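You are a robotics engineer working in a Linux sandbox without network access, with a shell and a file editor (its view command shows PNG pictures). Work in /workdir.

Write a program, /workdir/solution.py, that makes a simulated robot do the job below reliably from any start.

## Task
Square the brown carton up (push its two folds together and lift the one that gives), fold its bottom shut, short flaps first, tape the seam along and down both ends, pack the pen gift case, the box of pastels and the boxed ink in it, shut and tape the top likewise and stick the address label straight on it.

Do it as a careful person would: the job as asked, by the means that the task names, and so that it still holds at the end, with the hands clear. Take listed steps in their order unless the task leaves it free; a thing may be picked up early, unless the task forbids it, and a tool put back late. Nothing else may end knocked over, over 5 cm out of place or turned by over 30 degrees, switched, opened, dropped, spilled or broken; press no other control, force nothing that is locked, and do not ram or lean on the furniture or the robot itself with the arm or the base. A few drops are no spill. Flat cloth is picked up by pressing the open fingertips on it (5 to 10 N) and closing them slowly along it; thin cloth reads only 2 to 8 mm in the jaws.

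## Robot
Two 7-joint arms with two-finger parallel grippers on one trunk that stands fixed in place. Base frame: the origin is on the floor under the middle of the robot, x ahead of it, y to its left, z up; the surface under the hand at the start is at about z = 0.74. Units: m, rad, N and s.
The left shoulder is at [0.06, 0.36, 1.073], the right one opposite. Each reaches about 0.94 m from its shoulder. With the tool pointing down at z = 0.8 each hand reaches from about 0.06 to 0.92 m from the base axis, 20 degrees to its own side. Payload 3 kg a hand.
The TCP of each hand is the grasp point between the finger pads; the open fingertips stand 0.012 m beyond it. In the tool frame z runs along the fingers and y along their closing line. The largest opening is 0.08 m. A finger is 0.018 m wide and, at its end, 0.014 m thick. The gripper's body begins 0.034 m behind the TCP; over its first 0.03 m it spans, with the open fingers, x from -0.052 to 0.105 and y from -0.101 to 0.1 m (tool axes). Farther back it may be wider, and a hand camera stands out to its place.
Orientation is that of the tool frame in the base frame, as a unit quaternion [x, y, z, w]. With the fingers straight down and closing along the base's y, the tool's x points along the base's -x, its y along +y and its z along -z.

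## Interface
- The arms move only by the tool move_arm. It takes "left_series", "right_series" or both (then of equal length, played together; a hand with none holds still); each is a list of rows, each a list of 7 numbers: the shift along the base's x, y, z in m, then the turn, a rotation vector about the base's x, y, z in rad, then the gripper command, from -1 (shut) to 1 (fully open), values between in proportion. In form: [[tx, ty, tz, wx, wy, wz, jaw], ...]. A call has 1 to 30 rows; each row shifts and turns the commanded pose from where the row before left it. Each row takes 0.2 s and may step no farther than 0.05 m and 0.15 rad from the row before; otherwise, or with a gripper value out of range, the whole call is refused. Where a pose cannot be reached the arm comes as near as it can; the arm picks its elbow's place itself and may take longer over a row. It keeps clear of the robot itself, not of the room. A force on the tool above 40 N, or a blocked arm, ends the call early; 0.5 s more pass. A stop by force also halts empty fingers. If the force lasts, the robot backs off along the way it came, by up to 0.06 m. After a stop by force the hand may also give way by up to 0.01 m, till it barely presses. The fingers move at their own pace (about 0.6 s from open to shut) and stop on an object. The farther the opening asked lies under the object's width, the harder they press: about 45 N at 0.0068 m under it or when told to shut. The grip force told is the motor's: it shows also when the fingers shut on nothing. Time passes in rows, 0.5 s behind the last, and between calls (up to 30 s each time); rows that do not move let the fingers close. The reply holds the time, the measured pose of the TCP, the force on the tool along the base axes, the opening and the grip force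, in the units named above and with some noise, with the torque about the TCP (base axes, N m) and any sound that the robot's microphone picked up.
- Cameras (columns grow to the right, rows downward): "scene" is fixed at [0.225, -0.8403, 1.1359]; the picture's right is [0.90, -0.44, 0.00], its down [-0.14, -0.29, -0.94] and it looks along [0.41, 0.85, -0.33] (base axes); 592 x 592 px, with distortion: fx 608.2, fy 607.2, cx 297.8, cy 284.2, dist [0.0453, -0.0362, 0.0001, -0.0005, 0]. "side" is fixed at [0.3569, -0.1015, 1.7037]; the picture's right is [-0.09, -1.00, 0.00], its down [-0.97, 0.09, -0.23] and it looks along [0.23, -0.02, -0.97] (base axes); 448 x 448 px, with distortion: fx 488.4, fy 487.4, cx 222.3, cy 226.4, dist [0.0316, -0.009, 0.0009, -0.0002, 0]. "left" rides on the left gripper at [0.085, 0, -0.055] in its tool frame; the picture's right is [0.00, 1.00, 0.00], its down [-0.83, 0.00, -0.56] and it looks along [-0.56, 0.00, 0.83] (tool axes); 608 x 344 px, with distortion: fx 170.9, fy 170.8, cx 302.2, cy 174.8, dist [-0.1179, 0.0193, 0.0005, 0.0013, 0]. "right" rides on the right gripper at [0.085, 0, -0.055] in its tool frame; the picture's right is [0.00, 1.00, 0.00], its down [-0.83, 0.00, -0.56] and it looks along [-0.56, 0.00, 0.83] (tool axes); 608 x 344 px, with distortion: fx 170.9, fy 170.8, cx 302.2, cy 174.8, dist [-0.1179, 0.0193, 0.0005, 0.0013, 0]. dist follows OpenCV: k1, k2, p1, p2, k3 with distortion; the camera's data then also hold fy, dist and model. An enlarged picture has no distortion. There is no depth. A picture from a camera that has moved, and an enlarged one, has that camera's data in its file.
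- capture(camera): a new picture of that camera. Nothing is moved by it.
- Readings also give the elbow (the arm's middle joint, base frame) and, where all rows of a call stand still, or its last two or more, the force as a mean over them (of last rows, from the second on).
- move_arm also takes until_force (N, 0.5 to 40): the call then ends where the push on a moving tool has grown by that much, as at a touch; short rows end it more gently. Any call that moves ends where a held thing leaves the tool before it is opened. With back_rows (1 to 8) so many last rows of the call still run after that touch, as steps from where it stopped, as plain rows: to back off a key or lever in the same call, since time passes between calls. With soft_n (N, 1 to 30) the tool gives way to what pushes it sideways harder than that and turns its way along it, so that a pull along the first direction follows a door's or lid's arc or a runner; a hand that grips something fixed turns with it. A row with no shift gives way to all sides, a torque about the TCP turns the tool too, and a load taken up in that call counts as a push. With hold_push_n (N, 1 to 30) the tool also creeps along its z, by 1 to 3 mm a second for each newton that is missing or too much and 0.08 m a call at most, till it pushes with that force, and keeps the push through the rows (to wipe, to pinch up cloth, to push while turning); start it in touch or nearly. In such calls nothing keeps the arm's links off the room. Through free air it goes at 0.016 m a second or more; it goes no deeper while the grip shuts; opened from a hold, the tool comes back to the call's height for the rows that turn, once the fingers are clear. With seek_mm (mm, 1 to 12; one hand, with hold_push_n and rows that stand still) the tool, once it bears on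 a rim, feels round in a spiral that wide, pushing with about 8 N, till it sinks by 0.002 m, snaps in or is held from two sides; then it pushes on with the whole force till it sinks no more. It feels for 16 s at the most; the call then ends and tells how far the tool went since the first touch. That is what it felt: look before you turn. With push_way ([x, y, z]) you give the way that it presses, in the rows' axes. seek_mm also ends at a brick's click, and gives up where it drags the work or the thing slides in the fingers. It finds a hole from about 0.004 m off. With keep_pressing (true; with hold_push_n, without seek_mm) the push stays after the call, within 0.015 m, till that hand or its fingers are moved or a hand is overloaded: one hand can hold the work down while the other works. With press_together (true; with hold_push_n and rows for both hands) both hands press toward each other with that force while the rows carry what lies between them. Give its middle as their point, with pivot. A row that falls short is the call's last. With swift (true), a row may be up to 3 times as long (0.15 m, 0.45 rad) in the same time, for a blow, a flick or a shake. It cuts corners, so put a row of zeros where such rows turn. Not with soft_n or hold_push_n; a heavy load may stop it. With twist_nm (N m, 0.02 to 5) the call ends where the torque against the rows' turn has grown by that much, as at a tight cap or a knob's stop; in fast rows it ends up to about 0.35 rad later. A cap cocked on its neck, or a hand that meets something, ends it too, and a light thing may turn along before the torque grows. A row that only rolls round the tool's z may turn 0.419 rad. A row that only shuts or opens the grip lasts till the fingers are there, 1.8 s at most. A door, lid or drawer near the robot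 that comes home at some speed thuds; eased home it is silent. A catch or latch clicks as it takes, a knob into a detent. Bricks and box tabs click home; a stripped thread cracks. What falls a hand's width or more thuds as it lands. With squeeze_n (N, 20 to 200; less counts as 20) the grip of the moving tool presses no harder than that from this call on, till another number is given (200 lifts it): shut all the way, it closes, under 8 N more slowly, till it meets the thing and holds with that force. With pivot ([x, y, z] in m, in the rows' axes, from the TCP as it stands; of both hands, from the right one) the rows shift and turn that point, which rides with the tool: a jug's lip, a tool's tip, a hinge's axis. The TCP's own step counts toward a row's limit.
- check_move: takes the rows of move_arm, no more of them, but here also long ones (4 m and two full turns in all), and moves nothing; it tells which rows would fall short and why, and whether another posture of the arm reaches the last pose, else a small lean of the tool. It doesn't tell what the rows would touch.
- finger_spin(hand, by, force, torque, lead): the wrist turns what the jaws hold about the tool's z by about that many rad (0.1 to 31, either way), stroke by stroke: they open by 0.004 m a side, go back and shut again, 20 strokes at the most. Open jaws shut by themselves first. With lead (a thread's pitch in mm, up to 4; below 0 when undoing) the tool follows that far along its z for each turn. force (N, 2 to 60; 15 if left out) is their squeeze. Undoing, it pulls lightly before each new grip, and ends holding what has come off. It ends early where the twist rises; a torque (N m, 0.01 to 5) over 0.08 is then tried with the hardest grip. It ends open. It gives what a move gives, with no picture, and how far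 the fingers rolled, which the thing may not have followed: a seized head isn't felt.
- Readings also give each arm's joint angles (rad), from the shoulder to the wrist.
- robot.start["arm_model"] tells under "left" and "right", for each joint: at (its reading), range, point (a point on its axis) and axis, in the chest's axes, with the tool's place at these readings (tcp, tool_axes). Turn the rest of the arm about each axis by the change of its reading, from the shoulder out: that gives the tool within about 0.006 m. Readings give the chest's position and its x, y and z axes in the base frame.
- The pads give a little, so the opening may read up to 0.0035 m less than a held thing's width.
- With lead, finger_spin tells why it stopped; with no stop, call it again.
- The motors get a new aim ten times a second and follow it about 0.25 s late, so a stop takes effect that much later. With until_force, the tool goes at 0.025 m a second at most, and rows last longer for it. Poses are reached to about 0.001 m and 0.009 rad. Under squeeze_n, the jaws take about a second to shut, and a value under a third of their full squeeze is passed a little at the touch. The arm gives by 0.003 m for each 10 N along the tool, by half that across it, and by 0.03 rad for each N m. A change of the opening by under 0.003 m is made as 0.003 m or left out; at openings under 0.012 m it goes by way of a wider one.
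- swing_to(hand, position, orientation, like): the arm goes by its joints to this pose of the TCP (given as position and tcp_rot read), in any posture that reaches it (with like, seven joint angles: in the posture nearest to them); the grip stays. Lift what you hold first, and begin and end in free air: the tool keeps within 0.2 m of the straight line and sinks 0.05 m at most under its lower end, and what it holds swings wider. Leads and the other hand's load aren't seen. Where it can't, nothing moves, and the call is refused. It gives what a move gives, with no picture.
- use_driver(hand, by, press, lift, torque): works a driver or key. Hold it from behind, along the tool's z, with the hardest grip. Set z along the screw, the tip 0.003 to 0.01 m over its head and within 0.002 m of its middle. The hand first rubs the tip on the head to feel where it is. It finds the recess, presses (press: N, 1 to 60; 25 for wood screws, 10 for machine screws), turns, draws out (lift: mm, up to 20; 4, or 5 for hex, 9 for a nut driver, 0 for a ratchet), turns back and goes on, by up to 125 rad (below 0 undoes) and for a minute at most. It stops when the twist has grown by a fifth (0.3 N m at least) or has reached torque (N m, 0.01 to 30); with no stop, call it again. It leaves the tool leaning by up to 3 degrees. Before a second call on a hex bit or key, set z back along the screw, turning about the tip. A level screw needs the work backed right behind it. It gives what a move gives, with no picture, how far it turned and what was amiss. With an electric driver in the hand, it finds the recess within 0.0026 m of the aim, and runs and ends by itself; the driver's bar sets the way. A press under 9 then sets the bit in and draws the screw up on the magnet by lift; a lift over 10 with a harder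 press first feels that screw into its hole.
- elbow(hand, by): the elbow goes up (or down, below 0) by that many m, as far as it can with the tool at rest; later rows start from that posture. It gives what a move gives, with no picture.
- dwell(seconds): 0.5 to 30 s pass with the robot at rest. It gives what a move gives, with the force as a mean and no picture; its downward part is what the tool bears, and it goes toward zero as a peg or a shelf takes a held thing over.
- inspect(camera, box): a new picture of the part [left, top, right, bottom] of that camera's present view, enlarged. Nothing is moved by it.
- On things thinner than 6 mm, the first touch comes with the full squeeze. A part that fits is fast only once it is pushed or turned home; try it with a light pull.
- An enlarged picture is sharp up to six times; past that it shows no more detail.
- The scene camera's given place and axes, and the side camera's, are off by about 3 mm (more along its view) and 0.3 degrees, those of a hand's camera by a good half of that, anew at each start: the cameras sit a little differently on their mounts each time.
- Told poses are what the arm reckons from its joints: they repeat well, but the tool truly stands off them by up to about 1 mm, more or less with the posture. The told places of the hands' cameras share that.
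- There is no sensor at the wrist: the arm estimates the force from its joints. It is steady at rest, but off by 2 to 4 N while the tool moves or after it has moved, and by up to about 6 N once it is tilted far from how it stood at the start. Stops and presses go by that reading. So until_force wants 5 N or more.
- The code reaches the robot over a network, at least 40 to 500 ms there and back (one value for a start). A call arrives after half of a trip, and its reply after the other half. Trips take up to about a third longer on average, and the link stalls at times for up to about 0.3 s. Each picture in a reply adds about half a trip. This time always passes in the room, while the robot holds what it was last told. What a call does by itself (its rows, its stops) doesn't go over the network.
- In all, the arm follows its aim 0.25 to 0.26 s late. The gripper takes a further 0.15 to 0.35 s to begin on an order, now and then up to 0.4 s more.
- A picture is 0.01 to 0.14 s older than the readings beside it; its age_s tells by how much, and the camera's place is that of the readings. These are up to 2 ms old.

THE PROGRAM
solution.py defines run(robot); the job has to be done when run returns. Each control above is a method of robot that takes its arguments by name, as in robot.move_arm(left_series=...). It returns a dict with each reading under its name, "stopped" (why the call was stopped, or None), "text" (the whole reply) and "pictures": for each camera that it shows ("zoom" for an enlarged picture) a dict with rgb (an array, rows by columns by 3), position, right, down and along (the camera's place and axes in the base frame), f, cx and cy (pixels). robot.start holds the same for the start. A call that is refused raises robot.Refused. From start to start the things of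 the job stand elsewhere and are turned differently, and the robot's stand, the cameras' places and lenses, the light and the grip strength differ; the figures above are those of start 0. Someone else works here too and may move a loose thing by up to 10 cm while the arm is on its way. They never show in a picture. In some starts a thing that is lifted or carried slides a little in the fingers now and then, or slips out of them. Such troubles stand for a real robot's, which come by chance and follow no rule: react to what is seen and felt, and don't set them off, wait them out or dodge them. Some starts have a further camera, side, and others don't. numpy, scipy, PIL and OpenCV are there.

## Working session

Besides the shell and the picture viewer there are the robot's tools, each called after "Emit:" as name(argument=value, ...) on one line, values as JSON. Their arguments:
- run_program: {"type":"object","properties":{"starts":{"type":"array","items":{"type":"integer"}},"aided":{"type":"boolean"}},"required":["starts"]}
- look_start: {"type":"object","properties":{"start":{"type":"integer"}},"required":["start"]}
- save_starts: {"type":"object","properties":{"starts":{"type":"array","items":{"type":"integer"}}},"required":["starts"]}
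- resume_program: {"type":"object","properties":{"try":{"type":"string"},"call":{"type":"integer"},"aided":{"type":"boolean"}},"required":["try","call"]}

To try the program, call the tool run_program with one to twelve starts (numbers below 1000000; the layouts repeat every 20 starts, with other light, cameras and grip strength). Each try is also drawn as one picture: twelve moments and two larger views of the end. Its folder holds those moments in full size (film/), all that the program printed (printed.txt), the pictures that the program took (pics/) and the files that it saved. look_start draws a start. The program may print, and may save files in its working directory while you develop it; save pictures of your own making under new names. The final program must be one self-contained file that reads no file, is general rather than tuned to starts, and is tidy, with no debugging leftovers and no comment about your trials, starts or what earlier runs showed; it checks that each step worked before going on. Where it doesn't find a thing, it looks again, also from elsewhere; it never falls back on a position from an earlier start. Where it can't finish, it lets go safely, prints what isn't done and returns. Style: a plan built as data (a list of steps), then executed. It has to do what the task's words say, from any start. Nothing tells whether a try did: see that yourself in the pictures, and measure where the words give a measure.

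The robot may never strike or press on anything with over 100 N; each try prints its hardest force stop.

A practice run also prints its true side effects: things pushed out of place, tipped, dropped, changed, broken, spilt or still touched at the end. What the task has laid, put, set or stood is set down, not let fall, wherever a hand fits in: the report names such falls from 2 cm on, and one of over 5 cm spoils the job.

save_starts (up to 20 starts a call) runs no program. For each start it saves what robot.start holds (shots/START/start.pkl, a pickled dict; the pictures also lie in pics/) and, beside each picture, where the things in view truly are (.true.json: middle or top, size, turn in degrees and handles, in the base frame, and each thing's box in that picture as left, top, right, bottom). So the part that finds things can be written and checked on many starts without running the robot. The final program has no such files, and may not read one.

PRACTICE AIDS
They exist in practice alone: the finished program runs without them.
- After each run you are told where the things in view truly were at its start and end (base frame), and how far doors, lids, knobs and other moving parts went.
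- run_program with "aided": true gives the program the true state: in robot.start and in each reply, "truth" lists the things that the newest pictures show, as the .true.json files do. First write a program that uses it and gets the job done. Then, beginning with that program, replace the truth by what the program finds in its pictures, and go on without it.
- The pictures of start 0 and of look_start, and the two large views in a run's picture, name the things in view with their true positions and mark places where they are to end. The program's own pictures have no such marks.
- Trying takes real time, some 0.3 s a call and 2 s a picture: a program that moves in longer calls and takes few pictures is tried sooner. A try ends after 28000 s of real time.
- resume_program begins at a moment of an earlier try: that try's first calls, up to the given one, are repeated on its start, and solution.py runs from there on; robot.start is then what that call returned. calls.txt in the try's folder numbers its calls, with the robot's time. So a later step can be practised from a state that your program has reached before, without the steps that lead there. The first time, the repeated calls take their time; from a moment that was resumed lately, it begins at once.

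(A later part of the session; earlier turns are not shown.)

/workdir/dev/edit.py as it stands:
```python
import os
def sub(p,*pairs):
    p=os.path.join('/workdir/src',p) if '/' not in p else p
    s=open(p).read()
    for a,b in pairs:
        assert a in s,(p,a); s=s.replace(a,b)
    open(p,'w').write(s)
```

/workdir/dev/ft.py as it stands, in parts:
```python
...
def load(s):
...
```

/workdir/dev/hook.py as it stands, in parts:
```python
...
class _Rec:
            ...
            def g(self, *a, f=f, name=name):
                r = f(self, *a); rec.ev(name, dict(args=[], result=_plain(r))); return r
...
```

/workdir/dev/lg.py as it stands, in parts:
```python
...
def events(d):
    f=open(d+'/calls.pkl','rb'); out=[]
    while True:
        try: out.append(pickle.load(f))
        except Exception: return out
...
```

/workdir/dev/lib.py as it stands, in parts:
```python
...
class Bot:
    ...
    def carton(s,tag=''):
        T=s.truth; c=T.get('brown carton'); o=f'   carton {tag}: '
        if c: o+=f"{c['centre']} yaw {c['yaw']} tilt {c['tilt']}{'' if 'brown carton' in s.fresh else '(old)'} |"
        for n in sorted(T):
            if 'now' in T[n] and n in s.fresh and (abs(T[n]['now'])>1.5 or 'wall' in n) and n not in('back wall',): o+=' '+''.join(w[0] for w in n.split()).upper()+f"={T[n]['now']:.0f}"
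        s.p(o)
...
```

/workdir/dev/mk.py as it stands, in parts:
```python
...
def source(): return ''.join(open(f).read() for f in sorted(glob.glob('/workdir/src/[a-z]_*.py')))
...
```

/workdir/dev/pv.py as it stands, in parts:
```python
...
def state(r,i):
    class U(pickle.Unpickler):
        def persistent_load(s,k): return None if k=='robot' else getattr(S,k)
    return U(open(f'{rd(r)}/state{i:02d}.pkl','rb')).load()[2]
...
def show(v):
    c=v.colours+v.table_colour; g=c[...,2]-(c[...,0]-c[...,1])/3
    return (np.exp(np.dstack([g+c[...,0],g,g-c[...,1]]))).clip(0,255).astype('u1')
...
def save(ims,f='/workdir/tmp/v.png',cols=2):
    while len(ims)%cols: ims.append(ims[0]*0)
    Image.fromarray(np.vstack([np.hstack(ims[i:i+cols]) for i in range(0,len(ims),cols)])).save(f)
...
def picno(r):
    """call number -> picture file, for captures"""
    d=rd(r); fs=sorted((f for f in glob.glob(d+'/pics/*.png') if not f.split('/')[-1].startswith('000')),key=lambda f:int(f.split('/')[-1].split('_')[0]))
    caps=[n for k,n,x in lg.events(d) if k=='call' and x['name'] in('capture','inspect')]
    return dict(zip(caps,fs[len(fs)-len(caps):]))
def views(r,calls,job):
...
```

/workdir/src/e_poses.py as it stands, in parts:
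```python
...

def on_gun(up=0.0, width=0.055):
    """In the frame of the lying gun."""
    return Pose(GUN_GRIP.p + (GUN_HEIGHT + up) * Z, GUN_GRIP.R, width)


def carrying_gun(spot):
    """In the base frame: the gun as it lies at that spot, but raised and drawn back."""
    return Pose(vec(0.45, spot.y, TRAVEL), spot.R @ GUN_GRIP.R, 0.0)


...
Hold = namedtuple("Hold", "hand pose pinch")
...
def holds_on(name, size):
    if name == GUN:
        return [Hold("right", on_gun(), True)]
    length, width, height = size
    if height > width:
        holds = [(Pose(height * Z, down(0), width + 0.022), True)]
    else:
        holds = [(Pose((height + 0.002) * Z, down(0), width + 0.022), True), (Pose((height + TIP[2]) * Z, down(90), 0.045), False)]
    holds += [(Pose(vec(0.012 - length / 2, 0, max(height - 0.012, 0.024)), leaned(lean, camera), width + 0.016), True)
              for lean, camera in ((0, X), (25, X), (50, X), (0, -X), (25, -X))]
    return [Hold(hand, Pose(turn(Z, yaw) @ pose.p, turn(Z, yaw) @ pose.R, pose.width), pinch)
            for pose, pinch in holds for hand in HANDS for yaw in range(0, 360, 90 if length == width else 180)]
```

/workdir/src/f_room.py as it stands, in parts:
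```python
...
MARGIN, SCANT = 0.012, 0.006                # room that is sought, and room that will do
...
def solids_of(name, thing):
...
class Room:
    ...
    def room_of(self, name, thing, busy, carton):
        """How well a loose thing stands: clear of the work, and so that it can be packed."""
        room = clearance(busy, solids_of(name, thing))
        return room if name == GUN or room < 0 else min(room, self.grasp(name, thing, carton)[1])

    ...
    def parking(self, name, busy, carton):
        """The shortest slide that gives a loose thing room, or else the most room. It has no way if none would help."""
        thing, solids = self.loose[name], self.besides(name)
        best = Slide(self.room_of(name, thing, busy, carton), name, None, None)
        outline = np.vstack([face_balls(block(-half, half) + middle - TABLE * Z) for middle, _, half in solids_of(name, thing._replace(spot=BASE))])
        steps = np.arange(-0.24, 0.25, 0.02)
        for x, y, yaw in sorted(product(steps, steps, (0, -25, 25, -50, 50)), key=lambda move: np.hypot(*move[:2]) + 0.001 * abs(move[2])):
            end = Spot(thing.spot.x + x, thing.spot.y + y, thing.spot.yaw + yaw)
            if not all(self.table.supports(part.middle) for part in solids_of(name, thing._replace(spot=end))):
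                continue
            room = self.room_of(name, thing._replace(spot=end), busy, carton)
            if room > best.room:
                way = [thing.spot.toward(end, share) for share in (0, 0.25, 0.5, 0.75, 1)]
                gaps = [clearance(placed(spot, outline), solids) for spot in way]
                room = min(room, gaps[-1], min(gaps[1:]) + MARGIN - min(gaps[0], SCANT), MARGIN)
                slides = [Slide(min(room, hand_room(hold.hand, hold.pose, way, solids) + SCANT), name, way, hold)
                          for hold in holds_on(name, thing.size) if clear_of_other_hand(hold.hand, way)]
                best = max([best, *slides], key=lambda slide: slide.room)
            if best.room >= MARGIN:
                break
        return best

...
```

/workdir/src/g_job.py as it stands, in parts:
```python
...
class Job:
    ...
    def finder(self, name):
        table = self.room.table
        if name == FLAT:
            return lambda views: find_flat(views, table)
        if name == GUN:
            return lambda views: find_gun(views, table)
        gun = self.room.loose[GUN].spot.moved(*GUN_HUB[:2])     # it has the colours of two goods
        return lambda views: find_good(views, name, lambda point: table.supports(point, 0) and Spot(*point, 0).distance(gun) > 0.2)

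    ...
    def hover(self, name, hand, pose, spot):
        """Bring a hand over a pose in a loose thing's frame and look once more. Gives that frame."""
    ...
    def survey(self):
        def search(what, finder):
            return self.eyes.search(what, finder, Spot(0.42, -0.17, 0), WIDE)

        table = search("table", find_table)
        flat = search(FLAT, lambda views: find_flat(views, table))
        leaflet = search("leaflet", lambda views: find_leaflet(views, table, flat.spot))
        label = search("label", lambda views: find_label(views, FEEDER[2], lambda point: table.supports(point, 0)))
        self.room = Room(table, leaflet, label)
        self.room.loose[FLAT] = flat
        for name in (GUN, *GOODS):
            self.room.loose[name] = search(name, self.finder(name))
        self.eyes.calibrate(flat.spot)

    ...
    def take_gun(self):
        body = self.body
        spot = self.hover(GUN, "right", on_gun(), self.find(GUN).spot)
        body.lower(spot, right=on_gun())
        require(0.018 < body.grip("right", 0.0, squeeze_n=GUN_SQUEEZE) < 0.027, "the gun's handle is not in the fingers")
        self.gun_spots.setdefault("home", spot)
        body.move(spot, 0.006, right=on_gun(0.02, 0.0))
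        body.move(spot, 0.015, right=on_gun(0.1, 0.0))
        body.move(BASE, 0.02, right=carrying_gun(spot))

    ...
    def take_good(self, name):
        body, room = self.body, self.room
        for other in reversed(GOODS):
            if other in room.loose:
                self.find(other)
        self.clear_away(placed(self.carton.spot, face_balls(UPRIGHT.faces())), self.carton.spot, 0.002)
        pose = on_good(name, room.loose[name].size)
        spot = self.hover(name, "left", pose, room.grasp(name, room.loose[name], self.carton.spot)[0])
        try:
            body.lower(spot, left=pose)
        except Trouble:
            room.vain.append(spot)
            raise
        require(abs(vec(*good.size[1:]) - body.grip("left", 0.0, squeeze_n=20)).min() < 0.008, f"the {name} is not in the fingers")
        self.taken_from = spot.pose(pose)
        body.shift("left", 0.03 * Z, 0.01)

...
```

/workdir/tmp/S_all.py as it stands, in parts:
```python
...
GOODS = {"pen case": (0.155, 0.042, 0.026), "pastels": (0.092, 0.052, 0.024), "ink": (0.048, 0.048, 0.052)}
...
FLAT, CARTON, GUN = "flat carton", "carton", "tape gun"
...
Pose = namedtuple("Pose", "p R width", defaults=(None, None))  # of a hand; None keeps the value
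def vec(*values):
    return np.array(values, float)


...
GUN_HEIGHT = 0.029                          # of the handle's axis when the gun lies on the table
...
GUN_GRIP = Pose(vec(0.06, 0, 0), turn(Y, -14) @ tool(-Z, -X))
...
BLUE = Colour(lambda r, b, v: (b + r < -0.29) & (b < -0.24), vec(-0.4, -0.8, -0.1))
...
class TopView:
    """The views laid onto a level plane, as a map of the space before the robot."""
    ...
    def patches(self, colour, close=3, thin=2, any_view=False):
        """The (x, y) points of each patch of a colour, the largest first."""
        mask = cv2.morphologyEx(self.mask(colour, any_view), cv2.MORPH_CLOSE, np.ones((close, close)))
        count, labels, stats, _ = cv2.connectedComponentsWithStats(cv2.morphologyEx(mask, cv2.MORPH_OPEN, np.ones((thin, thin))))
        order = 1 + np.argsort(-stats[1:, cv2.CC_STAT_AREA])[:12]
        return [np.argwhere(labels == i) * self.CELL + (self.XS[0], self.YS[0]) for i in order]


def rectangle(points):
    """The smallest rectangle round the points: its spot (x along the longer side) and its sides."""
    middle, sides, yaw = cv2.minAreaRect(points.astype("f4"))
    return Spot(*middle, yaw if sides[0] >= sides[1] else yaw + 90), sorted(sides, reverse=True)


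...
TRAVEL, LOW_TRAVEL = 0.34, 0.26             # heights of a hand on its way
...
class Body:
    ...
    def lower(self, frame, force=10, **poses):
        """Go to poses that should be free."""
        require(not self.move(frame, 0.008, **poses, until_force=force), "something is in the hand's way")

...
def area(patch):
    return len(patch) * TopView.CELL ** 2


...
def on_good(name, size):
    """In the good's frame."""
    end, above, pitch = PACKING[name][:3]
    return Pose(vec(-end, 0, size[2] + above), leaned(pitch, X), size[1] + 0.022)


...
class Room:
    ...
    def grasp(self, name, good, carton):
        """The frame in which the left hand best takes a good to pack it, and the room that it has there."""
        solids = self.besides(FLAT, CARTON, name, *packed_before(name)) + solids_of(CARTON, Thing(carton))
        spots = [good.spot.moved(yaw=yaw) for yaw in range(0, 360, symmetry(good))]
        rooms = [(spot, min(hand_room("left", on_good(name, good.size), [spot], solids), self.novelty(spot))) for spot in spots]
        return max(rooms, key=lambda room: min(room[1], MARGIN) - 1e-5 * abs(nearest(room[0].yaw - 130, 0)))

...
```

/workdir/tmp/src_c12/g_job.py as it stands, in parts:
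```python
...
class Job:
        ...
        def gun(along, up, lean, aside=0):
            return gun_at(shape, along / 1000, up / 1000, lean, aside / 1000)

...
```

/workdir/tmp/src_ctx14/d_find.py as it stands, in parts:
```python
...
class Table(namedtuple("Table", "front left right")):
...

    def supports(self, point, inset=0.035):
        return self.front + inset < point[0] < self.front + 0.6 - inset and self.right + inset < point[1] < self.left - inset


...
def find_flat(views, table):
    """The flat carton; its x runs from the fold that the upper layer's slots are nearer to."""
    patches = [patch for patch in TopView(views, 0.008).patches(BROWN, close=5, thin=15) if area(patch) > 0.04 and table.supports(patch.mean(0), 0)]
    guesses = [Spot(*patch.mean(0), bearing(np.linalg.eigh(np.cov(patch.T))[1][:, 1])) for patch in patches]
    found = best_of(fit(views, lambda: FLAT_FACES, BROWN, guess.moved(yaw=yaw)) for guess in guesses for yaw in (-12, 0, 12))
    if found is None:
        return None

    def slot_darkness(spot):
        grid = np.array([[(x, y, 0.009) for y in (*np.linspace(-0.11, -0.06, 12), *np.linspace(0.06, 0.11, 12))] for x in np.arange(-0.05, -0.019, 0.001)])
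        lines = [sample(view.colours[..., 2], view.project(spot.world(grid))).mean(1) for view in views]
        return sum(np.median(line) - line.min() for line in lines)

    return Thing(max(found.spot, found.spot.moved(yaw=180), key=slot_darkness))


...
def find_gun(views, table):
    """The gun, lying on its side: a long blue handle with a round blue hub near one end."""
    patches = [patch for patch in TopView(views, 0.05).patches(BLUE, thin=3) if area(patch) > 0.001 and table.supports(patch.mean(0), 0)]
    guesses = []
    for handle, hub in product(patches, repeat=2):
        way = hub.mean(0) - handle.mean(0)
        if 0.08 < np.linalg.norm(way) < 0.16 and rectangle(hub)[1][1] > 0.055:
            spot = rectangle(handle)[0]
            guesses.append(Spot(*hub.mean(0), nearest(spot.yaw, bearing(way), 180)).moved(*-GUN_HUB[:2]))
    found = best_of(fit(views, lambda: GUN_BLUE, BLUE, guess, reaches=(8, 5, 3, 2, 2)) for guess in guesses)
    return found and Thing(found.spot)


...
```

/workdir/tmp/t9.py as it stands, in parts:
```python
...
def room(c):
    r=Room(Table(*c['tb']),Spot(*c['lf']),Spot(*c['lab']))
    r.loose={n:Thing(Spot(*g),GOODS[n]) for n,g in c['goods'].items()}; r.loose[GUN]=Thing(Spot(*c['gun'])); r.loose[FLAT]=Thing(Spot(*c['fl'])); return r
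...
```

```bash
cd /workdir && cat > dev/lint.py <<'E'
"""undefined globals, unknown attributes, unused names"""
import ast,builtins,dis,re,sys,types
sys.path.insert(0,'/workdir/dev'); import mk
def lint():
    src=mk.source(); S=mk.load(); bad=[]; tree=ast.parse(src)
    def walk(c):
        for i in dis.get_instructions(c):
            if i.opname=='LOAD_GLOBAL' and i.argval not in S.__dict__ and not hasattr(builtins,i.argval): bad.append(f'undefined {i.argval} in {c.co_name}')
        for k in c.co_consts:
            if isinstance(k,types.CodeType): walk(k)
    walk(compile(src,'s','exec'))
    attrs={}
    for c in tree.body:
        if isinstance(c,ast.ClassDef):
            attrs[c.name]=set(dir(getattr(S,c.name)))|{n.attr for n in ast.walk(c) if isinstance(n,ast.Attribute) and isinstance(n.ctx,ast.Store)}
    own={'body':'Body','room':'Room','eyes':'Eyes','job':'Job'}
    import inspect
    for c in tree.body:
        for n in ast.walk(c):
            def owner(a):
                v=a.value; o=v.id if isinstance(v,ast.Name) else v.attr if isinstance(v,ast.Attribute) else None
                return c.name if o=='self' and isinstance(c,ast.ClassDef) else own.get(o)
            if isinstance(n,ast.Attribute) and owner(n) and n.attr not in attrs[owner(n)]: bad.append(f'no attribute {owner(n)}.{n.attr} line {n.lineno}')
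            if isinstance(n,ast.Call) and not any(isinstance(a,ast.Starred) for a in n.args):
                f=None; pre=[]
                if isinstance(n.func,ast.Name) and isinstance(S.__dict__.get(n.func.id),types.FunctionType) and not any(isinstance(m,ast.FunctionDef) and m is not c and m.name==n.func.id and m not in getattr(c,'body',[]) or isinstance(m,ast.FunctionDef) and m.name==n.func.id and isinstance(c,ast.FunctionDef) and m is not c for m in ast.walk(c)): f=S.__dict__[n.func.id]
                elif isinstance(n.func,ast.Attribute) and owner(n.func): f=getattr(getattr(S,owner(n.func)),n.func.attr,None); pre=[0]
                if isinstance(f,types.FunctionType):
                    b=inspect.signature(f).bind_partial if any(k.arg is None for k in n.keywords) else inspect.signature(f).bind
                    try: b(*pre,*n.args,**{k.arg:0 for k in n.keywords if k.arg})
                    except TypeError as e: bad.append(f'call {f.__name__} line {n.lineno}: {e}')
    names=[k for k in S.__dict__ if k[0]!='_']+[m.name for c in tree.body if isinstance(c,ast.ClassDef) for m in c.body if isinstance(m,ast.FunctionDef) and m.name[0]!='_']
    for k in names:
        if len(re.findall(r'\b'+k+r'\b',src))<2 and k!='run': print('unused',k)
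    for f in ast.walk(tree):
        if isinstance(f,ast.FunctionDef):
            st={n.id for n in ast.walk(f) if isinstance(n,ast.Name) and isinstance(n.ctx,ast.Store)}|{a.arg for a in f.args.args}; ld={n.id for n in ast.walk(f) if isinstance(n,ast.Name) and isinstance(n.ctx,ast.Load)}
            for k in st-ld-{'_','self'}: print('unused local',k,'in',f.name)
    return bad
if __name__=='__main__': print(lint())
E
python dev/lint.py; python - <<'E'
import sys; sys.path.insert(0,'dev')
from edit import sub
sub('dev/go',("src=mk.source()\n","src=mk.source()\nimport lint; bad=lint.lint(); assert not bad,bad\n"))
sub('src/g_job.py',('''        pose = on_good(name, room.loose[name].size)
        spot = self.hover(name, "left", pose, room.grasp(name, room.loose[name], self.carton.spot)[0])
''','''        good = room.loose[name]
        pose = on_good(name, good.size)
        spot = self.hover(name, "left", pose, room.grasp(name, good, self.carton.spot)[0])
'''))
E
python dev/lint.py; python dev/lg.py 127_start77 -e | sed -n 1,45p | cut -c1-260
```

```text
unused local count in patches
['undefined good in take_good']
unused local count in patches
[]
== /workdir/runs/127_start77
## 0 [0] step (0, 'look over the table')
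## 10 [12] step (1, 'make room')
   12 find pen case ((.318,.003,113.5),(.155,.042,.026))
   14 find pastels ((.437,.069,14.6),(.092,.052,.024))
   16 find ink ((.432,-.052,186.7),(.048,.048,.052))
   18 find tape gun ((.389,-.629,12.2),None)
   18 working_spot  (.474,-.280,215)
   18 squaring_spot  (.444,-.125,-90)
   18 clearing  [('tape gun', '(.389,-.629,12.2)', '(.569,-.709,12.2)', 'right', True), ('pastels', '(.437,.069,14.6)', '(.437,.089,14.6)', 'left', True), ('ink', '(.432,-.052,186.7)', '(.512,-.012,186.7)', 'left', True)]
   21 hover tape gun (.392,-.628,12.6)
## 23 [37] trouble ('make room', "something is in the hand's way")
   28 find pen case ((.318,.002,113.6),(.155,.042,.026))
   30 find pastels ((.437,.069,14.7),(.092,.052,.024))
   32 find ink ((.432,-.051,5.9),(.048,.048,.052))
   34 find tape gun ((.389,-.629,12.2),None)
   34 working_spot  (.474,-.280,215)
   34 squaring_spot  (.444,-.125,-90)
   34 clearing  [('tape gun', '(.389,-.629,12.2)', '(.569,-.709,12.2)', 'right', True), ('pastels', '(.437,.069,14.7)', '(.437,.089,14.7)', 'left', True), ('ink', '(.432,-.051,5.9)', '(.512,-.011,5.9)', 'left', True)]
   37 hover tape gun (.391,-.628,12.5)
## 39 [62] trouble ('make room', "something is in the hand's way")
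   44 find pen case ((.318,.002,113.6),(.155,.042,.026))
   46 find pastels ((.437,.069,14.7),(.092,.052,.024))
   48 find ink ((.432,-.051,7.3),(.048,.048,.052))
   50 find tape gun ((.389,-.629,12.1),None)
   50 working_spot  (.474,-.280,215)
   50 squaring_spot  (.444,-.125,-90)
   50 clearing  [('tape gun', '(.389,-.629,12.1)', '(.569,-.709,12.1)', 'right', True), ('pastels', '(.437,.069,14.7)', '(.437,.089,14.7)', 'left', True), ('ink', '(.432,-.051,7.3)', '(.512,-.011,7.3)', 'left', True)]
   53 hover tape gun (.391,-.629,12.4)
   62 find tape gun ((.568,-.712,11.9),None)
   65 hover pastels (.435,.069,14.1)
   74 find pastels ((.439,.088,14.7),(.092,.052,.024))
   77 hover ink (.428,-.048,4.4)
   86 find ink ((.514,-.012,9.7),(.048,.048,.052))
## 86 [161] step (2, 'square the carton up')
   90 find flat carton ((.480,-.285,243.6),None)
   101 find flat carton ((.446,-.300,268.6),None)
   127 observe True (.443,-.347,268.7) (91.5,(2.3,-9.2))
## 127 [254] step (3, 'stand it bottom up')
   127 observe False (.443,-.347,268.7) (91.5,(2.3,-9.2))
   148 observe True (.442,-.349,269.5) (90.3,(1.467,-.050))
## 148 [301] step (4, 'bring it in line')
   148 observe True (.442,-.349,269.5) (90.1,(1.393,.029))
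   159 observe True (.477,-.280,214.6) (87.1,(-4.9,-3.8))
## 159 [331] step (5, "fold the bottom's short flaps")
```

```bash
cd /workdir && python dev/lg.py 127_start68 | grep -A22 "step (7" | cut -c1-200; python dev/lg.py 127_start68 -e | grep clearing | cut -c1-300;  python dev/lg.py 127_start73 -e | sed -n 1,26p | cut -c1-300
```

```text
## 165 [340] step (7, 'tape the bottom')
   165 observe True (.480,-.281,213.9) (88.1,(89.2,94.4))
   165 is_taped  False
   165 observe True (.480,-.281,213.8) (87.9,(49.1,47.9))
166 [344] travel:577<find |L 419,250,1081 F-1,0,1 |R 581,-688,1000 F0,1,-1
   167 find tape gun ((.614,-.704,12.9),None)
168 [347] travel:577<travel_alone |L 420,250,1080 F0,0,1 |R 672,-691,1000 F0,1,0
169 [348] hover:1433<take_gun |R 672,-690,848 F-2,-2,-2
   170 hover tape gun (.614,-.703,12.5)
171 [352] take_gun:1682<tape |R 672,-691,769 F-1,0,-1
172 [355] take_gun:1683<tape |R 672,-690,769 F-1,0,0 o22.1/31
173 [357] take_gun:1685<tape |R 672,-690,789 F0,0,-2 o22.1/31
174 [358] take_gun:1686<tape |R 671,-690,869 F-1,0,-5 o22.1/31
175 [361] take_gun:1687<tape |R 553,-698,982 F0,1,0 o0.0/24 STOP row 9 (right hand): the held thing left the 
## 175 [361] trouble ('tape the bottom', 'stopped in row 9 (right hand): the held thing left the tool; the commanded pose is now the measured one')
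177 [362] back_off:1846 |R 553,-698,982 F1,1,-1
178 [364] back_off:1848 |L 420,250,1119 F-2,0,-2 |R 543,-700,1021 F0,-1,0
179 [365] rise:559<back_off |R 543,-700,1079 F-1,0,1
180 [366] rise:559<travel |R 544,-700,1110 F-1,-1,-1
181 [371] travel:577<observe |L 480,-120,1111 F-1,0,0 |R 480,-442,1111 F0,0,-1
   183 observe True (.480,-.281,214.0) (88.0,(89.7,94.1))
   183 is_taped  False
   183 observe True (.480,-.281,213.8) (87.7,(49.4,47.7))
   24 clearing  [('tape gun', '(.452,-.603,12.5)', '(.612,-.703,12.5)', 'right', True), ('pen case', '(.365,-.022,85.1)', '(.365,-.002,60.1)', 'left', True), ('pastels', '(.492,.040,95.0)', '(.472,.080,70.0)', 'left', False), ('ink', '(.460,-.059,20.4)', '(.620,-.059,20.4)', 'left', True)]
== /workdir/runs/127_start73
## 0 [0] step (0, 'look over the table')
## 10 [14] step (1, 'make room')
   12 find pen case ((.425,-.044,100.9),(.155,.042,.026))
   14 find pastels ((.574,-.043,87.8),(.092,.052,.024))
   16 find ink ((.657,-.129,163.3),(.048,.048,.052))
   18 find tape gun ((.466,-.683,6.8),None)
   18 working_spot  (.483,-.271,215)
   18 squaring_spot  (.483,-.176,-90)
   18 clearing  [('tape gun', '(.466,-.683,6.8)', '(.566,-.703,6.8)', 'right', True), ('pen case', '(.425,-.044,100.9)', '(.405,.036,100.9)', 'left', True), ('pastels', '(.574,-.043,87.8)', '(.554,-.023,137.8)', 'left', False)]
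   21 hover tape gun (.466,-.682,6.6)
   30 find tape gun ((.566,-.702,6.9),None)
   33 hover pen case (.426,-.045,99.7)
   42 find pen case ((.405,.038,100.4),(.155,.042,.026))
   45 hover pastels (.574,-.042,87.4)
   53 find pastels ((.562,-.075,106.3),(.092,.052,.024))
## 53 [106] trouble ('make room', 'the pastels did not slide along')
   58 find pen case ((.405,.038,100.5),(.155,.042,.026))
   60 find pastels ((.563,-.076,105.6),(.092,.052,.024))
   62 find ink ((.656,-.130,157.8),(.048,.048,.052))
   64 find tape gun ((.566,-.702,6.8),None)
   64 working_spot  (.483,-.271,220)
   64 squaring_spot  (.483,-.176,-90)
   64 clearing  [('pastels', '(.563,-.076,105.6)', '(.523,.004,155.6)', 'left', False)]
   67 hover pastels (.562,-.074,106.1)
   75 find pastels ((.529,.002,153.1),(.092,.052,.024))
```

```bash
cd /workdir && python dev/lg.py 127_start77 18 62 -q | grep -v "find\|spot\|clearing" | cut -c1-200; python dev/lg.py 127_start68 183 200 | cut -c1-150; python - <<'E'
import sys; sys.path.insert(0,'dev')
from pv import *
r='127_start68'; job=state(r,7); m=picno(r); cs=[c for c in m if 183<c<200][:6]; print(cs)
vs=views(r,cs,job); save([cv2.resize(show(v),None,fx=.7,fy=.7) for v in vs],cols=3)
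for v in vs:
    ps=[p for p in TopView([v],0.05).patches(BLUE,thin=3) if area(p)>0.0005]
    print([(p.mean(0).round(3).tolist(),round(area(p),4),np.round(rectangle(p)[1],3).tolist()) for p in ps])
print(job.room.table)
E
```

```text
== /workdir/runs/127_start77
19 [31] travel:577<travel_alone |L 420,250,1080 F0,0,0 |R 448,-617,999 F0,0,1 E47,-402,1397 q-0.1,-0.2,-0.5,2.6,0.1,0.6,-0.9
20 [33] hover:1433<clear_away |R 448,-617,848 F2,2,3 E196,-402,1367 q-0.0,0.2,-0.5,2.5,0.9,0.3,-1.5
   21 hover tape gun (.392,-.628,12.6)
22 [34] slide:1472<clear_away |R 450,-616,848 F2,1,2 E197,-402,1367 q-0.0,0.2,-0.5,2.5,0.9,0.3,-1.5
23 [37] slide:1473<clear_away |R 450,-616,804 F0,0,2 STOP row 7 (right hand): F changed by as much as  E237,-410,1343 q-0.1,0.4,-0.4,2.5,1.1,0.3,-1.8
## 23 [37] trouble ('make room', "something is in the hand's way")
25 [39] back_off:1848 |L 420,250,1120 F1,0,0 |R 440,-617,842 F-2,1,0 E197,-405,1366 q-0.1,0.2,-0.5,2.6,0.9,0.3,-1.6
26 [41] rise:559<back_off |R 440,-618,1082 F0,0,0 E-1,-390,1393 q-0.1,-0.4,-0.5,2.5,-0.0,0.9,-0.8
35 [57] travel:577<travel_alone |L 420,250,1080 F0,-1,1 |R 448,-617,1000 F2,1,0 E46,-402,1397 q-0.1,-0.3,-0.5,2.6,0.1,0.6,-0.9
36 [58] hover:1433<clear_away |R 448,-617,849 F1,2,-3 E196,-402,1367 q-0.0,0.2,-0.5,2.6,0.9,0.3,-1.6
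   37 hover tape gun (.391,-.628,12.5)
38 [60] slide:1472<clear_away |R 450,-615,849 F2,2,-2 E196,-401,1367 q-0.0,0.2,-0.5,2.5,0.9,0.3,-1.6
39 [62] slide:1473<clear_away |R 450,-615,804 F0,2,1 STOP row 7 (right hand): F changed by as much as  E237,-409,1343 q-0.1,0.4,-0.4,2.5,1.1,0.3,-1.8
## 39 [62] trouble ('make room', "something is in the hand's way")
41 [64] back_off:1848 |L 420,250,1120 F1,0,0 |R 440,-617,843 F2,1,0 E197,-404,1366 q-0.0,0.2,-0.5,2.6,0.9,0.3,-1.6
42 [67] rise:559<back_off |R 442,-618,1080 F1,0,1 E0,-392,1392 q-0.1,-0.4,-0.5,2.5,-0.0,0.9,-0.8
51 [83] travel:577<travel_alone |L 420,250,1080 F1,0,1 |R 448,-617,1000 F0,1,0 E45,-402,1397 q-0.1,-0.3,-0.6,2.6,0.1,0.6,-0.9
52 [85] hover:1433<clear_away |R 447,-617,849 F0,2,1 E196,-401,1367 q-0.0,0.2,-0.5,2.6,0.9,0.3,-1.6
   53 hover tape gun (.391,-.629,12.4)
54 [86] slide:1472<clear_away |R 449,-616,849 F0,1,1 E196,-401,1367 q0.0,0.2,-0.5,2.6,0.9,0.3,-1.5
55 [90] slide:1473<clear_away |R 449,-615,769 F1,2,0 E265,-418,1321 q-0.2,0.5,-0.3,2.4,1.3,0.3,-1.9
56 [94] slide:1476<clear_away |R 449,-615,769 F1,2,0 o22.0/20 E265,-418,1321 q-0.2,0.5,-0.3,2.4,1.3,0.3,-1.9
57 [101] slide:1480<clear_away |R 627,-697,768 F2,1,0 o22.0/20 E336,-430,1233 q-0.1,0.8,-0.4,1.8,0.9,0.6,-1.4
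58 [104] slide:1482<clear_away |R 627,-697,769 F2,0,0 E336,-430,1233 q-0.1,0.8,-0.4,1.8,0.9,0.6,-1.4
59 [105] slide:1483<clear_away |R 627,-697,828 F1,0,0 E314,-419,1269 q-0.1,0.7,-0.5,1.9,0.9,0.6,-1.4
60 [107] rise:559<travel |R 627,-697,1000 F-1,0,-1 E247,-401,1337 q0.1,0.4,-0.7,1.9,0.6,0.9,-1.1
== /workdir/runs/127_start68
   183 observe True (.480,-.281,214.0) (88.0,(89.7,94.1))
   183 is_taped  False
   183 observe True (.480,-.281,213.8) (87.7,(49.4,47.7))
184 [376] travel:577<find |L 420,249,1079 F-1,-1,0 |R 581,-687,1000 F0,1,0
186 [378] travel:577<find |L 420,250,1079 F-1,-1,0 |R 613,-778,1000 F0,-2,0
188 [380] travel:577<find |L 420,250,1080 F-1,1,0 |R 682,-818,1000 F-1,0,1
190 [381] rise:559<travel |R 664,-804,1080 F0,1,-1
191 [384] travel:577<find |L 420,250,1080 F-1,-1,1 |R 542,-727,1080 F0,1,0
193 [386] travel:577<find |L 420,251,1080 F-2,-1,1 |R 582,-608,1000 F0,-2,2
195 [388] rise:559<travel |R 582,-609,1080 F0,-1,2
196 [394] travel:577<find |L 420,251,1080 F-1,0,0 |R 726,-709,1080 F1,1,1
## 197 [394] trouble ('tape the bottom', 'the tape gun is not to be seen')
199 [395] back_off:1848 |L 420,251,1120 F0,0,-1 |R 726,-709,1120 F0,0,0
200 [400] travel:577<observe |L 481,-121,1109 F0,-1,-1 |R 481,-440,1110 F1,0,-1
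[185, 187, 189, 192, 194, 197]
[([0.565, -0.69], 0.0041, [0.069, 0.069]), ([0.473, -0.761], 0.0027, [0.111, 0.025]), ([0.685, -0.934], 0.0007, [0.039, 0.018]), ([0.628, -0.938], 0.0007, [0.027, 0.024])]
[([0.566, -0.687], 0.0039, [0.069, 0.066]), ([0.468, -0.775], 0.0037, [0.127, 0.033]), ([0.672, -0.947], 0.0009, [0.102, 0.006])]
[([0.627, -0.073], 0.0085, [0.21, 0.057]), ([0.477, -0.78], 0.005, [0.135, 0.042]), ([0.562, -0.686], 0.0033, [0.063, 0.06])]
[([0.566, -0.689], 0.0039, [0.069, 0.066]), ([0.463, -0.769], 0.003, [0.13, 0.025])]
[([0.565, -0.692], 0.0041, [0.069, 0.069]), ([0.464, -0.757], 0.004, [0.127, 0.032]), ([0.628, -0.933], 0.0011, [0.036, 0.027])]
[([0.63, -0.059], 0.0043, [0.09, 0.057]), ([0.563, -0.689], 0.0037, [0.066, 0.063]), ([0.475, -0.77], 0.0035, [0.133, 0.03]), ([0.648, -0.141], 0.0011, [0.035, 0.035]), ([0.722, -0.945], 0.0007, [0.051, 0.012])]
Table(front=np.float64(0.315), left=np.float64(0.157), right=np.float64(-0.743))
```

View /workdir/tmp/v.png

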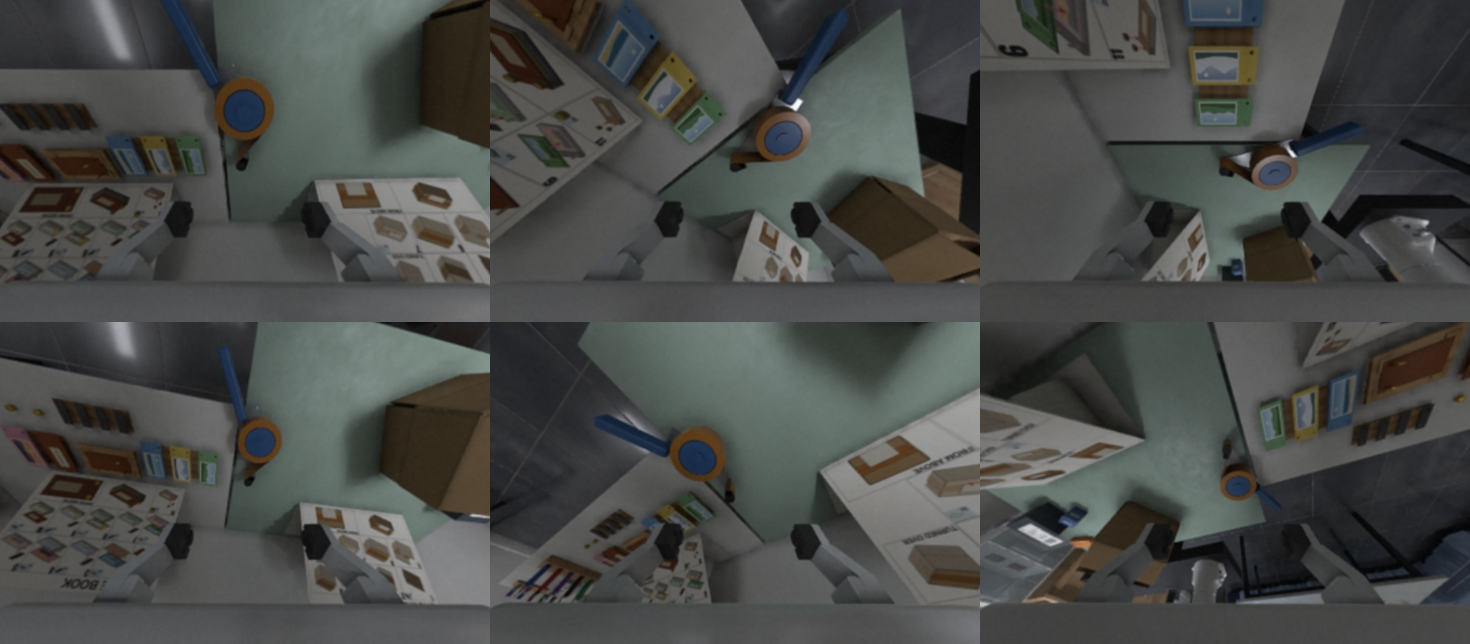

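```bash
cd /workdir && python - <<'E'
import sys; sys.path.insert(0,'dev')
import lg,glob,os,numpy as np
for d in sorted(glob.glob('runs/*')):
    if not os.path.exists(d+'/calls.pkl'): continue
    try: ev=lg.events(d)
    except: continue
    for e in ev:
        if len(e)!=3: break
        k,n,x=e
        if k=='call' and 'left the tool' in str(x['r'].get('stopped')):
            h='right' if 'right hand' in x['r']['stopped'] else 'left'
            print(d[5:],n,'t%.0f'%x['r']['time_s'],[c[0] for c in x['chain']][:4],h,np.round(x['r'][h+'_position'],2))
E
grep -l "left the tool" runs/*/printed.txt | wc -l; python - <<'E'
import sys; sys.path.insert(0,'/workdir/dev')
import lg
for k,n,x in lg.events('/workdir/runs/127_start77'):
    if k=='call' and n==23: print(x['r']['text'][:900])
E
```

```text
104_start15 333 t753 ['move', 'travel', 'pack'] left [ 0.53 -0.01  1.  ]
114_start33 386 t846 ['move', 'take_gun', 'tape'] right [ 0.62 -0.69  0.84]
126_start49 305 t742 ['move', 'rise', 'travel', 'put_in'] left [0.53 0.17 0.92]
126_start49 341 t828 ['move', 'rise', 'travel', 'put_in'] left [0.54 0.01 0.93]
126_start51 333 t653 ['move', 'rise', 'travel', 'put_in'] left [0.54 0.09 0.96]
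126_start56 351 t780 ['move', 'rise', 'travel', 'put_in'] left [ 0.6  -0.05  1.  ]
126_start57 359 t710 ['move', 'rise', 'travel', 'put_in'] left [ 0.34 -0.06  0.93]
127_start68 175 t361 ['move', 'take_gun', 'tape'] right [ 0.55 -0.7   0.98]
7
time_s: 37.3
left_position: [0.4201, 0.2499, 1.08]
left_tcp_rot: [0.175, 0.985, 0.0, -0.001]
left_contact_force: [0.4, 0.3, 0.3]
left_torque: [-0.21, 0.23, -0.19]
left_opening: 0.08
left_grasp_force: 0.0
left_joint angles: [0.082, -0.548, 0.197, 2.574, 0.113, 1.11, -0.15]
left_elbow: [-0.0371, 0.3519, 1.385]
right_position: [0.45, -0.6157, 0.8041]
right_tcp_rot: [-0.109, 0.986, 0.015, 0.122]
right_contact_force: [-0.5, -0.2, 1.5]
right_torque: [0.07, -0.02, 0.07]
right_opening: 0.055
right_grasp_force: 0.2
right_joint angles: [-0.11, 0.353, -0.379, 2.482, 1.138, 0.314, -1.765]
right_elbow: [0.2371, -0.41, 1.3431]
right joints allow a turn about the tool's z of: [3.84, -3.665]
chest position: [-0.0002, -0.0001, 1.0731]
chest axes: [[1.0, 0.0, 0.0001], [0.0, 1.0, 0.0], [-0.0001, 0.0, 1.0]]
stopped in row 7 (right hand): the force on the tool changed by as much as was asked; the commanded p
```

```bash
cd /workdir && python - <<'E'
import sys; sys.path.insert(0,'dev')
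from edit import sub
sub('src/d_find.py',('''if area(patch) > 0.001 and table.supports(patch.mean(0), 0)]
    guesses = []''','''if area(patch) > 0.001]
    guesses = []'''),
('''and rectangle(hub)[1][1] > 0.055:''','''and rectangle(hub)[1][1] > 0.055 and table.supports(hub.mean(0), -0.03):'''))
sub('src/f_room.py',('''self.table.supports(part.middle) for''','''self.table.supports(part.middle, 0.07 if name == GUN else 0.035) for'''))
sub('src/d_find.py',('def supports(self, point, inset=0.035):','def supports(self, point, inset=0.0):'))
for f in ('src/d_find.py','src/g_job.py'):
    s=open(f).read(); s=s.replace('supports(patch.mean(0), 0)','supports(patch.mean(0))').replace('lambda point: table.supports(point, 0))','table.supports)').replace('supports(point, 0)','supports(point)'); open(f,'w').write(s)
sub('src/e_poses.py',('''def on_gun(up=0.0, width=0.055):
    """In the frame of the lying gun."""
    return Pose(GUN_GRIP.p + (GUN_HEIGHT + up) * Z, GUN_GRIP.R, width)
''','''def on_gun(up=0.0, width=0.055, back=0.0):
    """In the frame of the lying gun."""
    return Pose(GUN_GRIP.p + vec(-back, 0, GUN_HEIGHT + up), GUN_GRIP.R, width)
'''),
('''def carrying_gun(spot):
    """In the base frame: the gun as it lies at that spot, but raised and drawn back."""
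    return Pose(vec(0.45, spot.y, TRAVEL), spot.R @ GUN_GRIP.R, 0.0)
''','''def carrying_gun(spot, table):
    """In the base frame: the gun as it lies at that spot, but raised, drawn back and well over the table."""
    return Pose(vec(0.45, max(spot.y, table.right + 0.16), TRAVEL), spot.R @ GUN_GRIP.R, 0.0)
'''),
('''Hold("right", on_gun(), True)''','''Hold("right", on_gun(back=0.01), True)'''))
s=open('src/g_job.py').read(); s=s.replace('carrying_gun(spot)','carrying_gun(spot, self.room.table)').replace('''body.lower(spot, right=on_gun())''','''body.lower(spot, right=[on_gun(0.04, back=0.01), on_gun()])'''); open('src/g_job.py','w').write(s)
E
grep -n "supports" src/*.py | cut -c1-170; grep -n "count" src/b_vision.py; python tmp/t9.py 1 | sed -e 's/(fix.*reach[0-9]*)//' | cut -c1-170
```

```text
src/d_find.py:8:    def supports(self, point, inset=0.0):
src/d_find.py:46:    patches = [patch for patch in TopView(views, 0.008).patches(BROWN, close=5, thin=15) if area(patch) > 0.04 and table.supports(patch.mean(0))]
src/d_find.py:131:        if 0.08 < np.linalg.norm(way) < 0.16 and rectangle(hub)[1][1] > 0.055 and table.supports(hub.mean(0), -0.03):
src/f_room.py:218:            if not all(self.table.supports(part.middle, 0.07 if name == GUN else 0.035) for part in solids_of(name, thing._replace(spot=end))):
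src/g_job.py:127:        return lambda views: find_good(views, name, lambda point: table.supports(point) and Spot(*point, 0).distance(gun) > 0.2)
src/g_job.py:162:        label = search("label", lambda views: find_label(views, FEEDER[2], table.supports))
155:        count, labels, stats, _ = cv2.connectedComponentsWithStats(cv2.morphologyEx(mask, cv2.MORPH_OPEN, np.ones((thin, thin))))
 0 f0.41 l0.21 L0.43 | 0.53 -0.08 -90 m31 | 0.53 -0.23 215 m31  pas(-2,2,0) G9 17 13 8 2.8s
 1 f0.32 l0.16 L0.43 | 0.43 -0.25 -90 m33 | 0.47 -0.26 220 m20  tap(14,-2,0) pas(-4,10,-50) G12 24 22 8 5.1s
 2 f0.36 l0.31 L0.43 | 0.48 0.05 -90 m92 | 0.53 -0.09 210 m25  tap(6,-12,25) pas(-0,4,0) ink(6,2,0) G9 17 17 13 4.2s
 3 f0.32 l0.21 L0.43 | 0.43 -0.09 -90 m32 | 0.47 -0.25 220 m26  pen(-0,2,0) ink(2,-0,0) G9 20 24 17 2.8s
 4 f0.32 l0.16 L0.33 | 0.47 -0.10 -90 m44 | 0.47 -0.30 210 m4  tap(10,-4,0) G13 14 26 9 4.0s
 5 f0.27 l0.31 L0.42 | 0.40 -0.01 -90 m50 | 0.48 -0.21 220 m14  tap(12,-6,0) pas(-2,4,0) G3 37 25 20 11.8s
 6 f0.41 l0.21 L0.44 | 0.53 -0.03 -90 m32 | 0.53 -0.21 215 m30  pen(-0,2,0) pas(-2,8,-25) ink(24,-0,0) G9 22 18 16 5.4s
 7 f0.27 l0.26 L0.42 | 0.39 -0.06 -90 m45 | 0.46 -0.24 220 m21  tap(12,-2,0) pas(-0,-2,25) G5 11 14 14 10.6s
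 8 f0.31 l0.16 L0.45 | 0.45 -0.14 -90 m39 | 0.48 -0.28 215 m28  tap(6,-6,0) pen(-0,2,-25) pas(-2,4,-25) ink(10,2,25) G9 15 13 17 4.7s
 9 f0.36 l0.21 L0.43 | 0.48 -0.08 -90 m51 | 0.48 -0.25 220 m39  tap(6,-0,0) G9 11 35 15 3.8s
10 f0.32 l0.26 L0.39 | 0.43 -0.16 -90 m31 | 0.48 -0.24 220 m26  tap(12,-2,0) pas(-2,-0,50) ink(-0,-0,25) G9 35 12 13 40.4s
11 f0.36 l0.16 L0.46 | 0.48 -0.16 -90 m37 | 0.48 -0.28 220 m25  tap(4,-6,25) pas(-0,-0,50) ink(2,-0,0) G9 24 26 13 4.1s
12 f0.34 l0.31 L0.34 | 0.46 0.02 -90 m53 | 0.46 -0.23 220 m14  tap(6,2,-25) pas(-0,-0,25) G4 31 18 16 10.7s
13 f0.36 l0.11 L0.41 | 0.48 -0.18 -90 m54 | 0.48 -0.27 215 m25  tap(10,-2,0) pen(-2,8,0) pas(-2,2,50) G18 23 20 18 3.5s
14 f0.41 l0.21 L0.45 | 0.53 -0.05 -90 m73 | 0.53 -0.21 215 m28  tap(12,-6,0) pen(-0,2,0) pas(-0,-0,25) ink(-2,2,0) G10 24 32 15 4.5s
15 f0.32 l0.16 L0.38 | 0.47 -0.11 -90 m69 | 0.47 -0.28 215 m19  ink(4,2,0) G7 22 10 20 2.9s
16 f0.42 l0.21 L0.43 | 0.54 -0.06 -90 m45 | 0.54 -0.23 215 m22  tap(6,-0,0) pas(-0,-0,50) G9 10 28 8 9.2s
17 f0.33 l0.16 L0.40 | 0.45 -0.13 -90 m27 | 0.48 -0.28 215 m26  tap(12,-2,0) pas(-0,2,0) ink(8,6,0) G9 28 26 15 4.0s
18 f0.33 l0.16 L0.39 | 0.45 -0.16 -90 m35 | 0.47 -0.28 215 m15  tap(2,-0,0) pen(-0,4,25) pas(-0,2,50) G7 13 27 8 12.7s
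19 f0.38 l0.16 L0.41 | 0.50 -0.10 -90 m34 | 0.50 -0.26 215 m29  tap(8,-2,-25) pen(-0,-0,-25) pas(-0,4,0) G9 14 22 15 4.0s
```

```bash
cd /workdir && python - <<'E'
import sys; sys.path.insert(0,'dev')
from edit import sub
sub('src/d_find.py',('''    def supports(self, point, inset=0.0):
        return self.front + inset < point[0] < self.front + 0.6 - inset and self.right + inset < point[1] < self.left - inset
''','''    def inset(self, point):
        """How far a point lies inside of the nearest edge."""
        return min(point[0] - self.front, self.front + 0.6 - point[0], point[1] - self.right, self.left - point[1])

    def supports(self, point):
        return self.inset(point) > -0.025
'''),('table.supports(hub.mean(0), -0.03)','table.supports(hub.mean(0))'))
sub('src/f_room.py',('''            if not all(self.table.supports(part.middle, 0.07 if name == GUN else 0.035) for part in solids_of(name, thing._replace(spot=end))):
                continue
            room = self.room_of(name, thing._replace(spot=end), busy, carton)
''','''            inset = min(self.table.inset(part.middle) for part in solids_of(name, thing._replace(spot=end)))
            if inset < 0.035:
                continue
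            room = min(self.room_of(name, thing._replace(spot=end), busy, carton), inset / 6 if name == GUN else MARGIN)
'''))
sub('src/b_vision.py',('count, labels, stats, _ =','_, labels, stats, _ ='))
E
python tmp/t9.py 1 | sed -e 's/^\(..\).*reach[0-9]*)/\1/' | cut -c1-170; python - <<'E'
import pickle
sc=pickle.load(open('/workdir/tmp/scenes.pkl','rb'))
print([ (s,round(min(min(g[0]-c['tb'][0],c['tb'][1]-g[1]) for g in c['goods'].values()),3)) for s,c in sc.items()])
E
```

```text
 0 pas(-2,2,0) G9 17 13 8 2.9s
 1 tap(14,-2,0) pas(-4,10,-50) G12 24 22 8 5.4s
 2 tap(6,-8,0) pas(-0,4,0) ink(6,2,0) G11 17 17 13 4.4s
 3 pen(-0,2,0) ink(2,-0,0) G9 20 24 17 2.8s
 4 tap(10,-6,0) G13 14 26 9 4.6s
 5 tap(10,-10,0) pas(-2,4,0) G8 37 25 20 4.5s
 6 pen(-0,2,0) pas(-2,8,-25) ink(24,-0,0) G9 22 18 16 5.4s
 7 tap(12,-4,0) pas(-0,-2,25) G9 11 14 14 4.3s
 8 tap(6,-8,0) pen(-0,2,-25) pas(-2,4,-25) ink(10,2,25) G10 15 13 17 5.1s
 9 tap(18,-4,0) G11 11 35 15 4.2s
10 tap(12,-4,0) pas(-2,-0,50) ink(-0,-0,25) G9 35 12 13 4.8s
11 tap(14,-4,0) pas(-0,-0,50) ink(2,-0,0) G12 24 26 13 4.4s
12 tap(12,-0,-25) pas(-0,-0,25) G9 31 18 16 4.4s
13 tap(10,-2,0) pen(-2,8,0) pas(-2,2,50) G18 23 20 18 3.6s
14 tap(8,-8,0) pen(-0,2,0) pas(-0,-0,25) ink(-2,2,0) G11 24 32 15 4.9s
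15 ink(4,2,0) G7 22 10 20 2.9s
16 tap(18,-4,0) pas(-0,-0,50) G14 10 28 8 9.4s
17 tap(14,-6,0) pas(-0,2,0) ink(8,6,0) G9 28 26 15 4.3s
18 tap(2,-4,0) pen(-0,4,25) pas(-0,2,50) G9 13 27 8 4.8s
19 tap(8,-2,-25) pen(-0,-0,-25) pas(-0,4,0) G9 14 22 15 4.5s
[(0, np.float64(0.062)), (1, np.float64(0.056)), (2, np.float64(0.083)), (3, 0.058), (4, np.float64(0.084)), (5, np.float64(0.05)), (6, np.float64(0.054)), (7, np.float64(0.083)), (8, np.float64(0.052)), (9, 0.044), (10, 0.006), (11, np.float64(0.08)), (12, np.float64(0.032)), (13, np.float64(0.062)), (14, 0.065), (15, 0.072), (16, np.float64(0.083)), (17, np.float64(-0.011)), (18, 0.089), (19, np.float64(0.041))]
```

```bash
cd /workdir && python - <<'E'
import sys; sys.path.insert(0,'dev')
from pv import *
import glob
o=[]
for d in sorted(glob.glob('runs/12[167]_*')):
    try: j=state(d[5:],1)
    except Exception as e: continue
    s=int(d.split('start')[1]); o.append((s%20,s,np.round(j.room.table,3).tolist(),round(min(j.room.table.inset(j.room.loose[n].spot) for n in GOODS),3)))
for x in sorted(o): print(*x)
E
```

```text
0 40 [0.411, 0.208, -0.692] 0.058
1 41 [0.315, 0.16, -0.764] 0.056
1 61 [0.315, 0.157, -0.743] 0.055
2 42 [0.363, 0.307, -0.596] 0.082
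2 62 [0.363, 0.313, -0.596] 0.083
3 23 [0.312, 0.208, -0.692] 0.057
3 63 [0.315, 0.211, -0.695] 0.06
4 44 [0.318, 0.157, -0.74] 0.084
4 64 [0.315, 0.16, -0.746] 0.084
5 45 [0.264, 0.31, -0.587] 0.053
5 65 [0.267, 0.307, -0.593] 0.05
6 46 [0.408, 0.208, -0.695] 0.054
6 66 [0.408, 0.211, -0.698] 0.056
7 47 [0.264, 0.256, -0.641] 0.086
8 68 [0.315, 0.157, -0.743] 0.049
9 49 [0.363, 0.205, -0.692] 0.043
9 69 [0.363, 0.211, -0.692] 0.046
10 50 [0.264, 0.256, -0.641] 0.058
11 51 [0.363, 0.16, -0.746] 0.079
12 52 [0.315, 0.307, -0.599] 0.06
13 73 [0.363, 0.109, -0.791] 0.061
14 54 [0.408, 0.211, -0.692] 0.069
15 55 [0.315, 0.157, -0.743] 0.072
16 56 [0.408, 0.208, -0.695] 0.086
17 57 [0.261, 0.157, -0.743] 0.052
17 77 [0.264, 0.16, -0.749] 0.051
18 58 [0.315, 0.16, -0.746] 0.092
18 78 [0.312, 0.157, -0.743] 0.09
19 79 [0.363, 0.157, -0.743] 0.059
```

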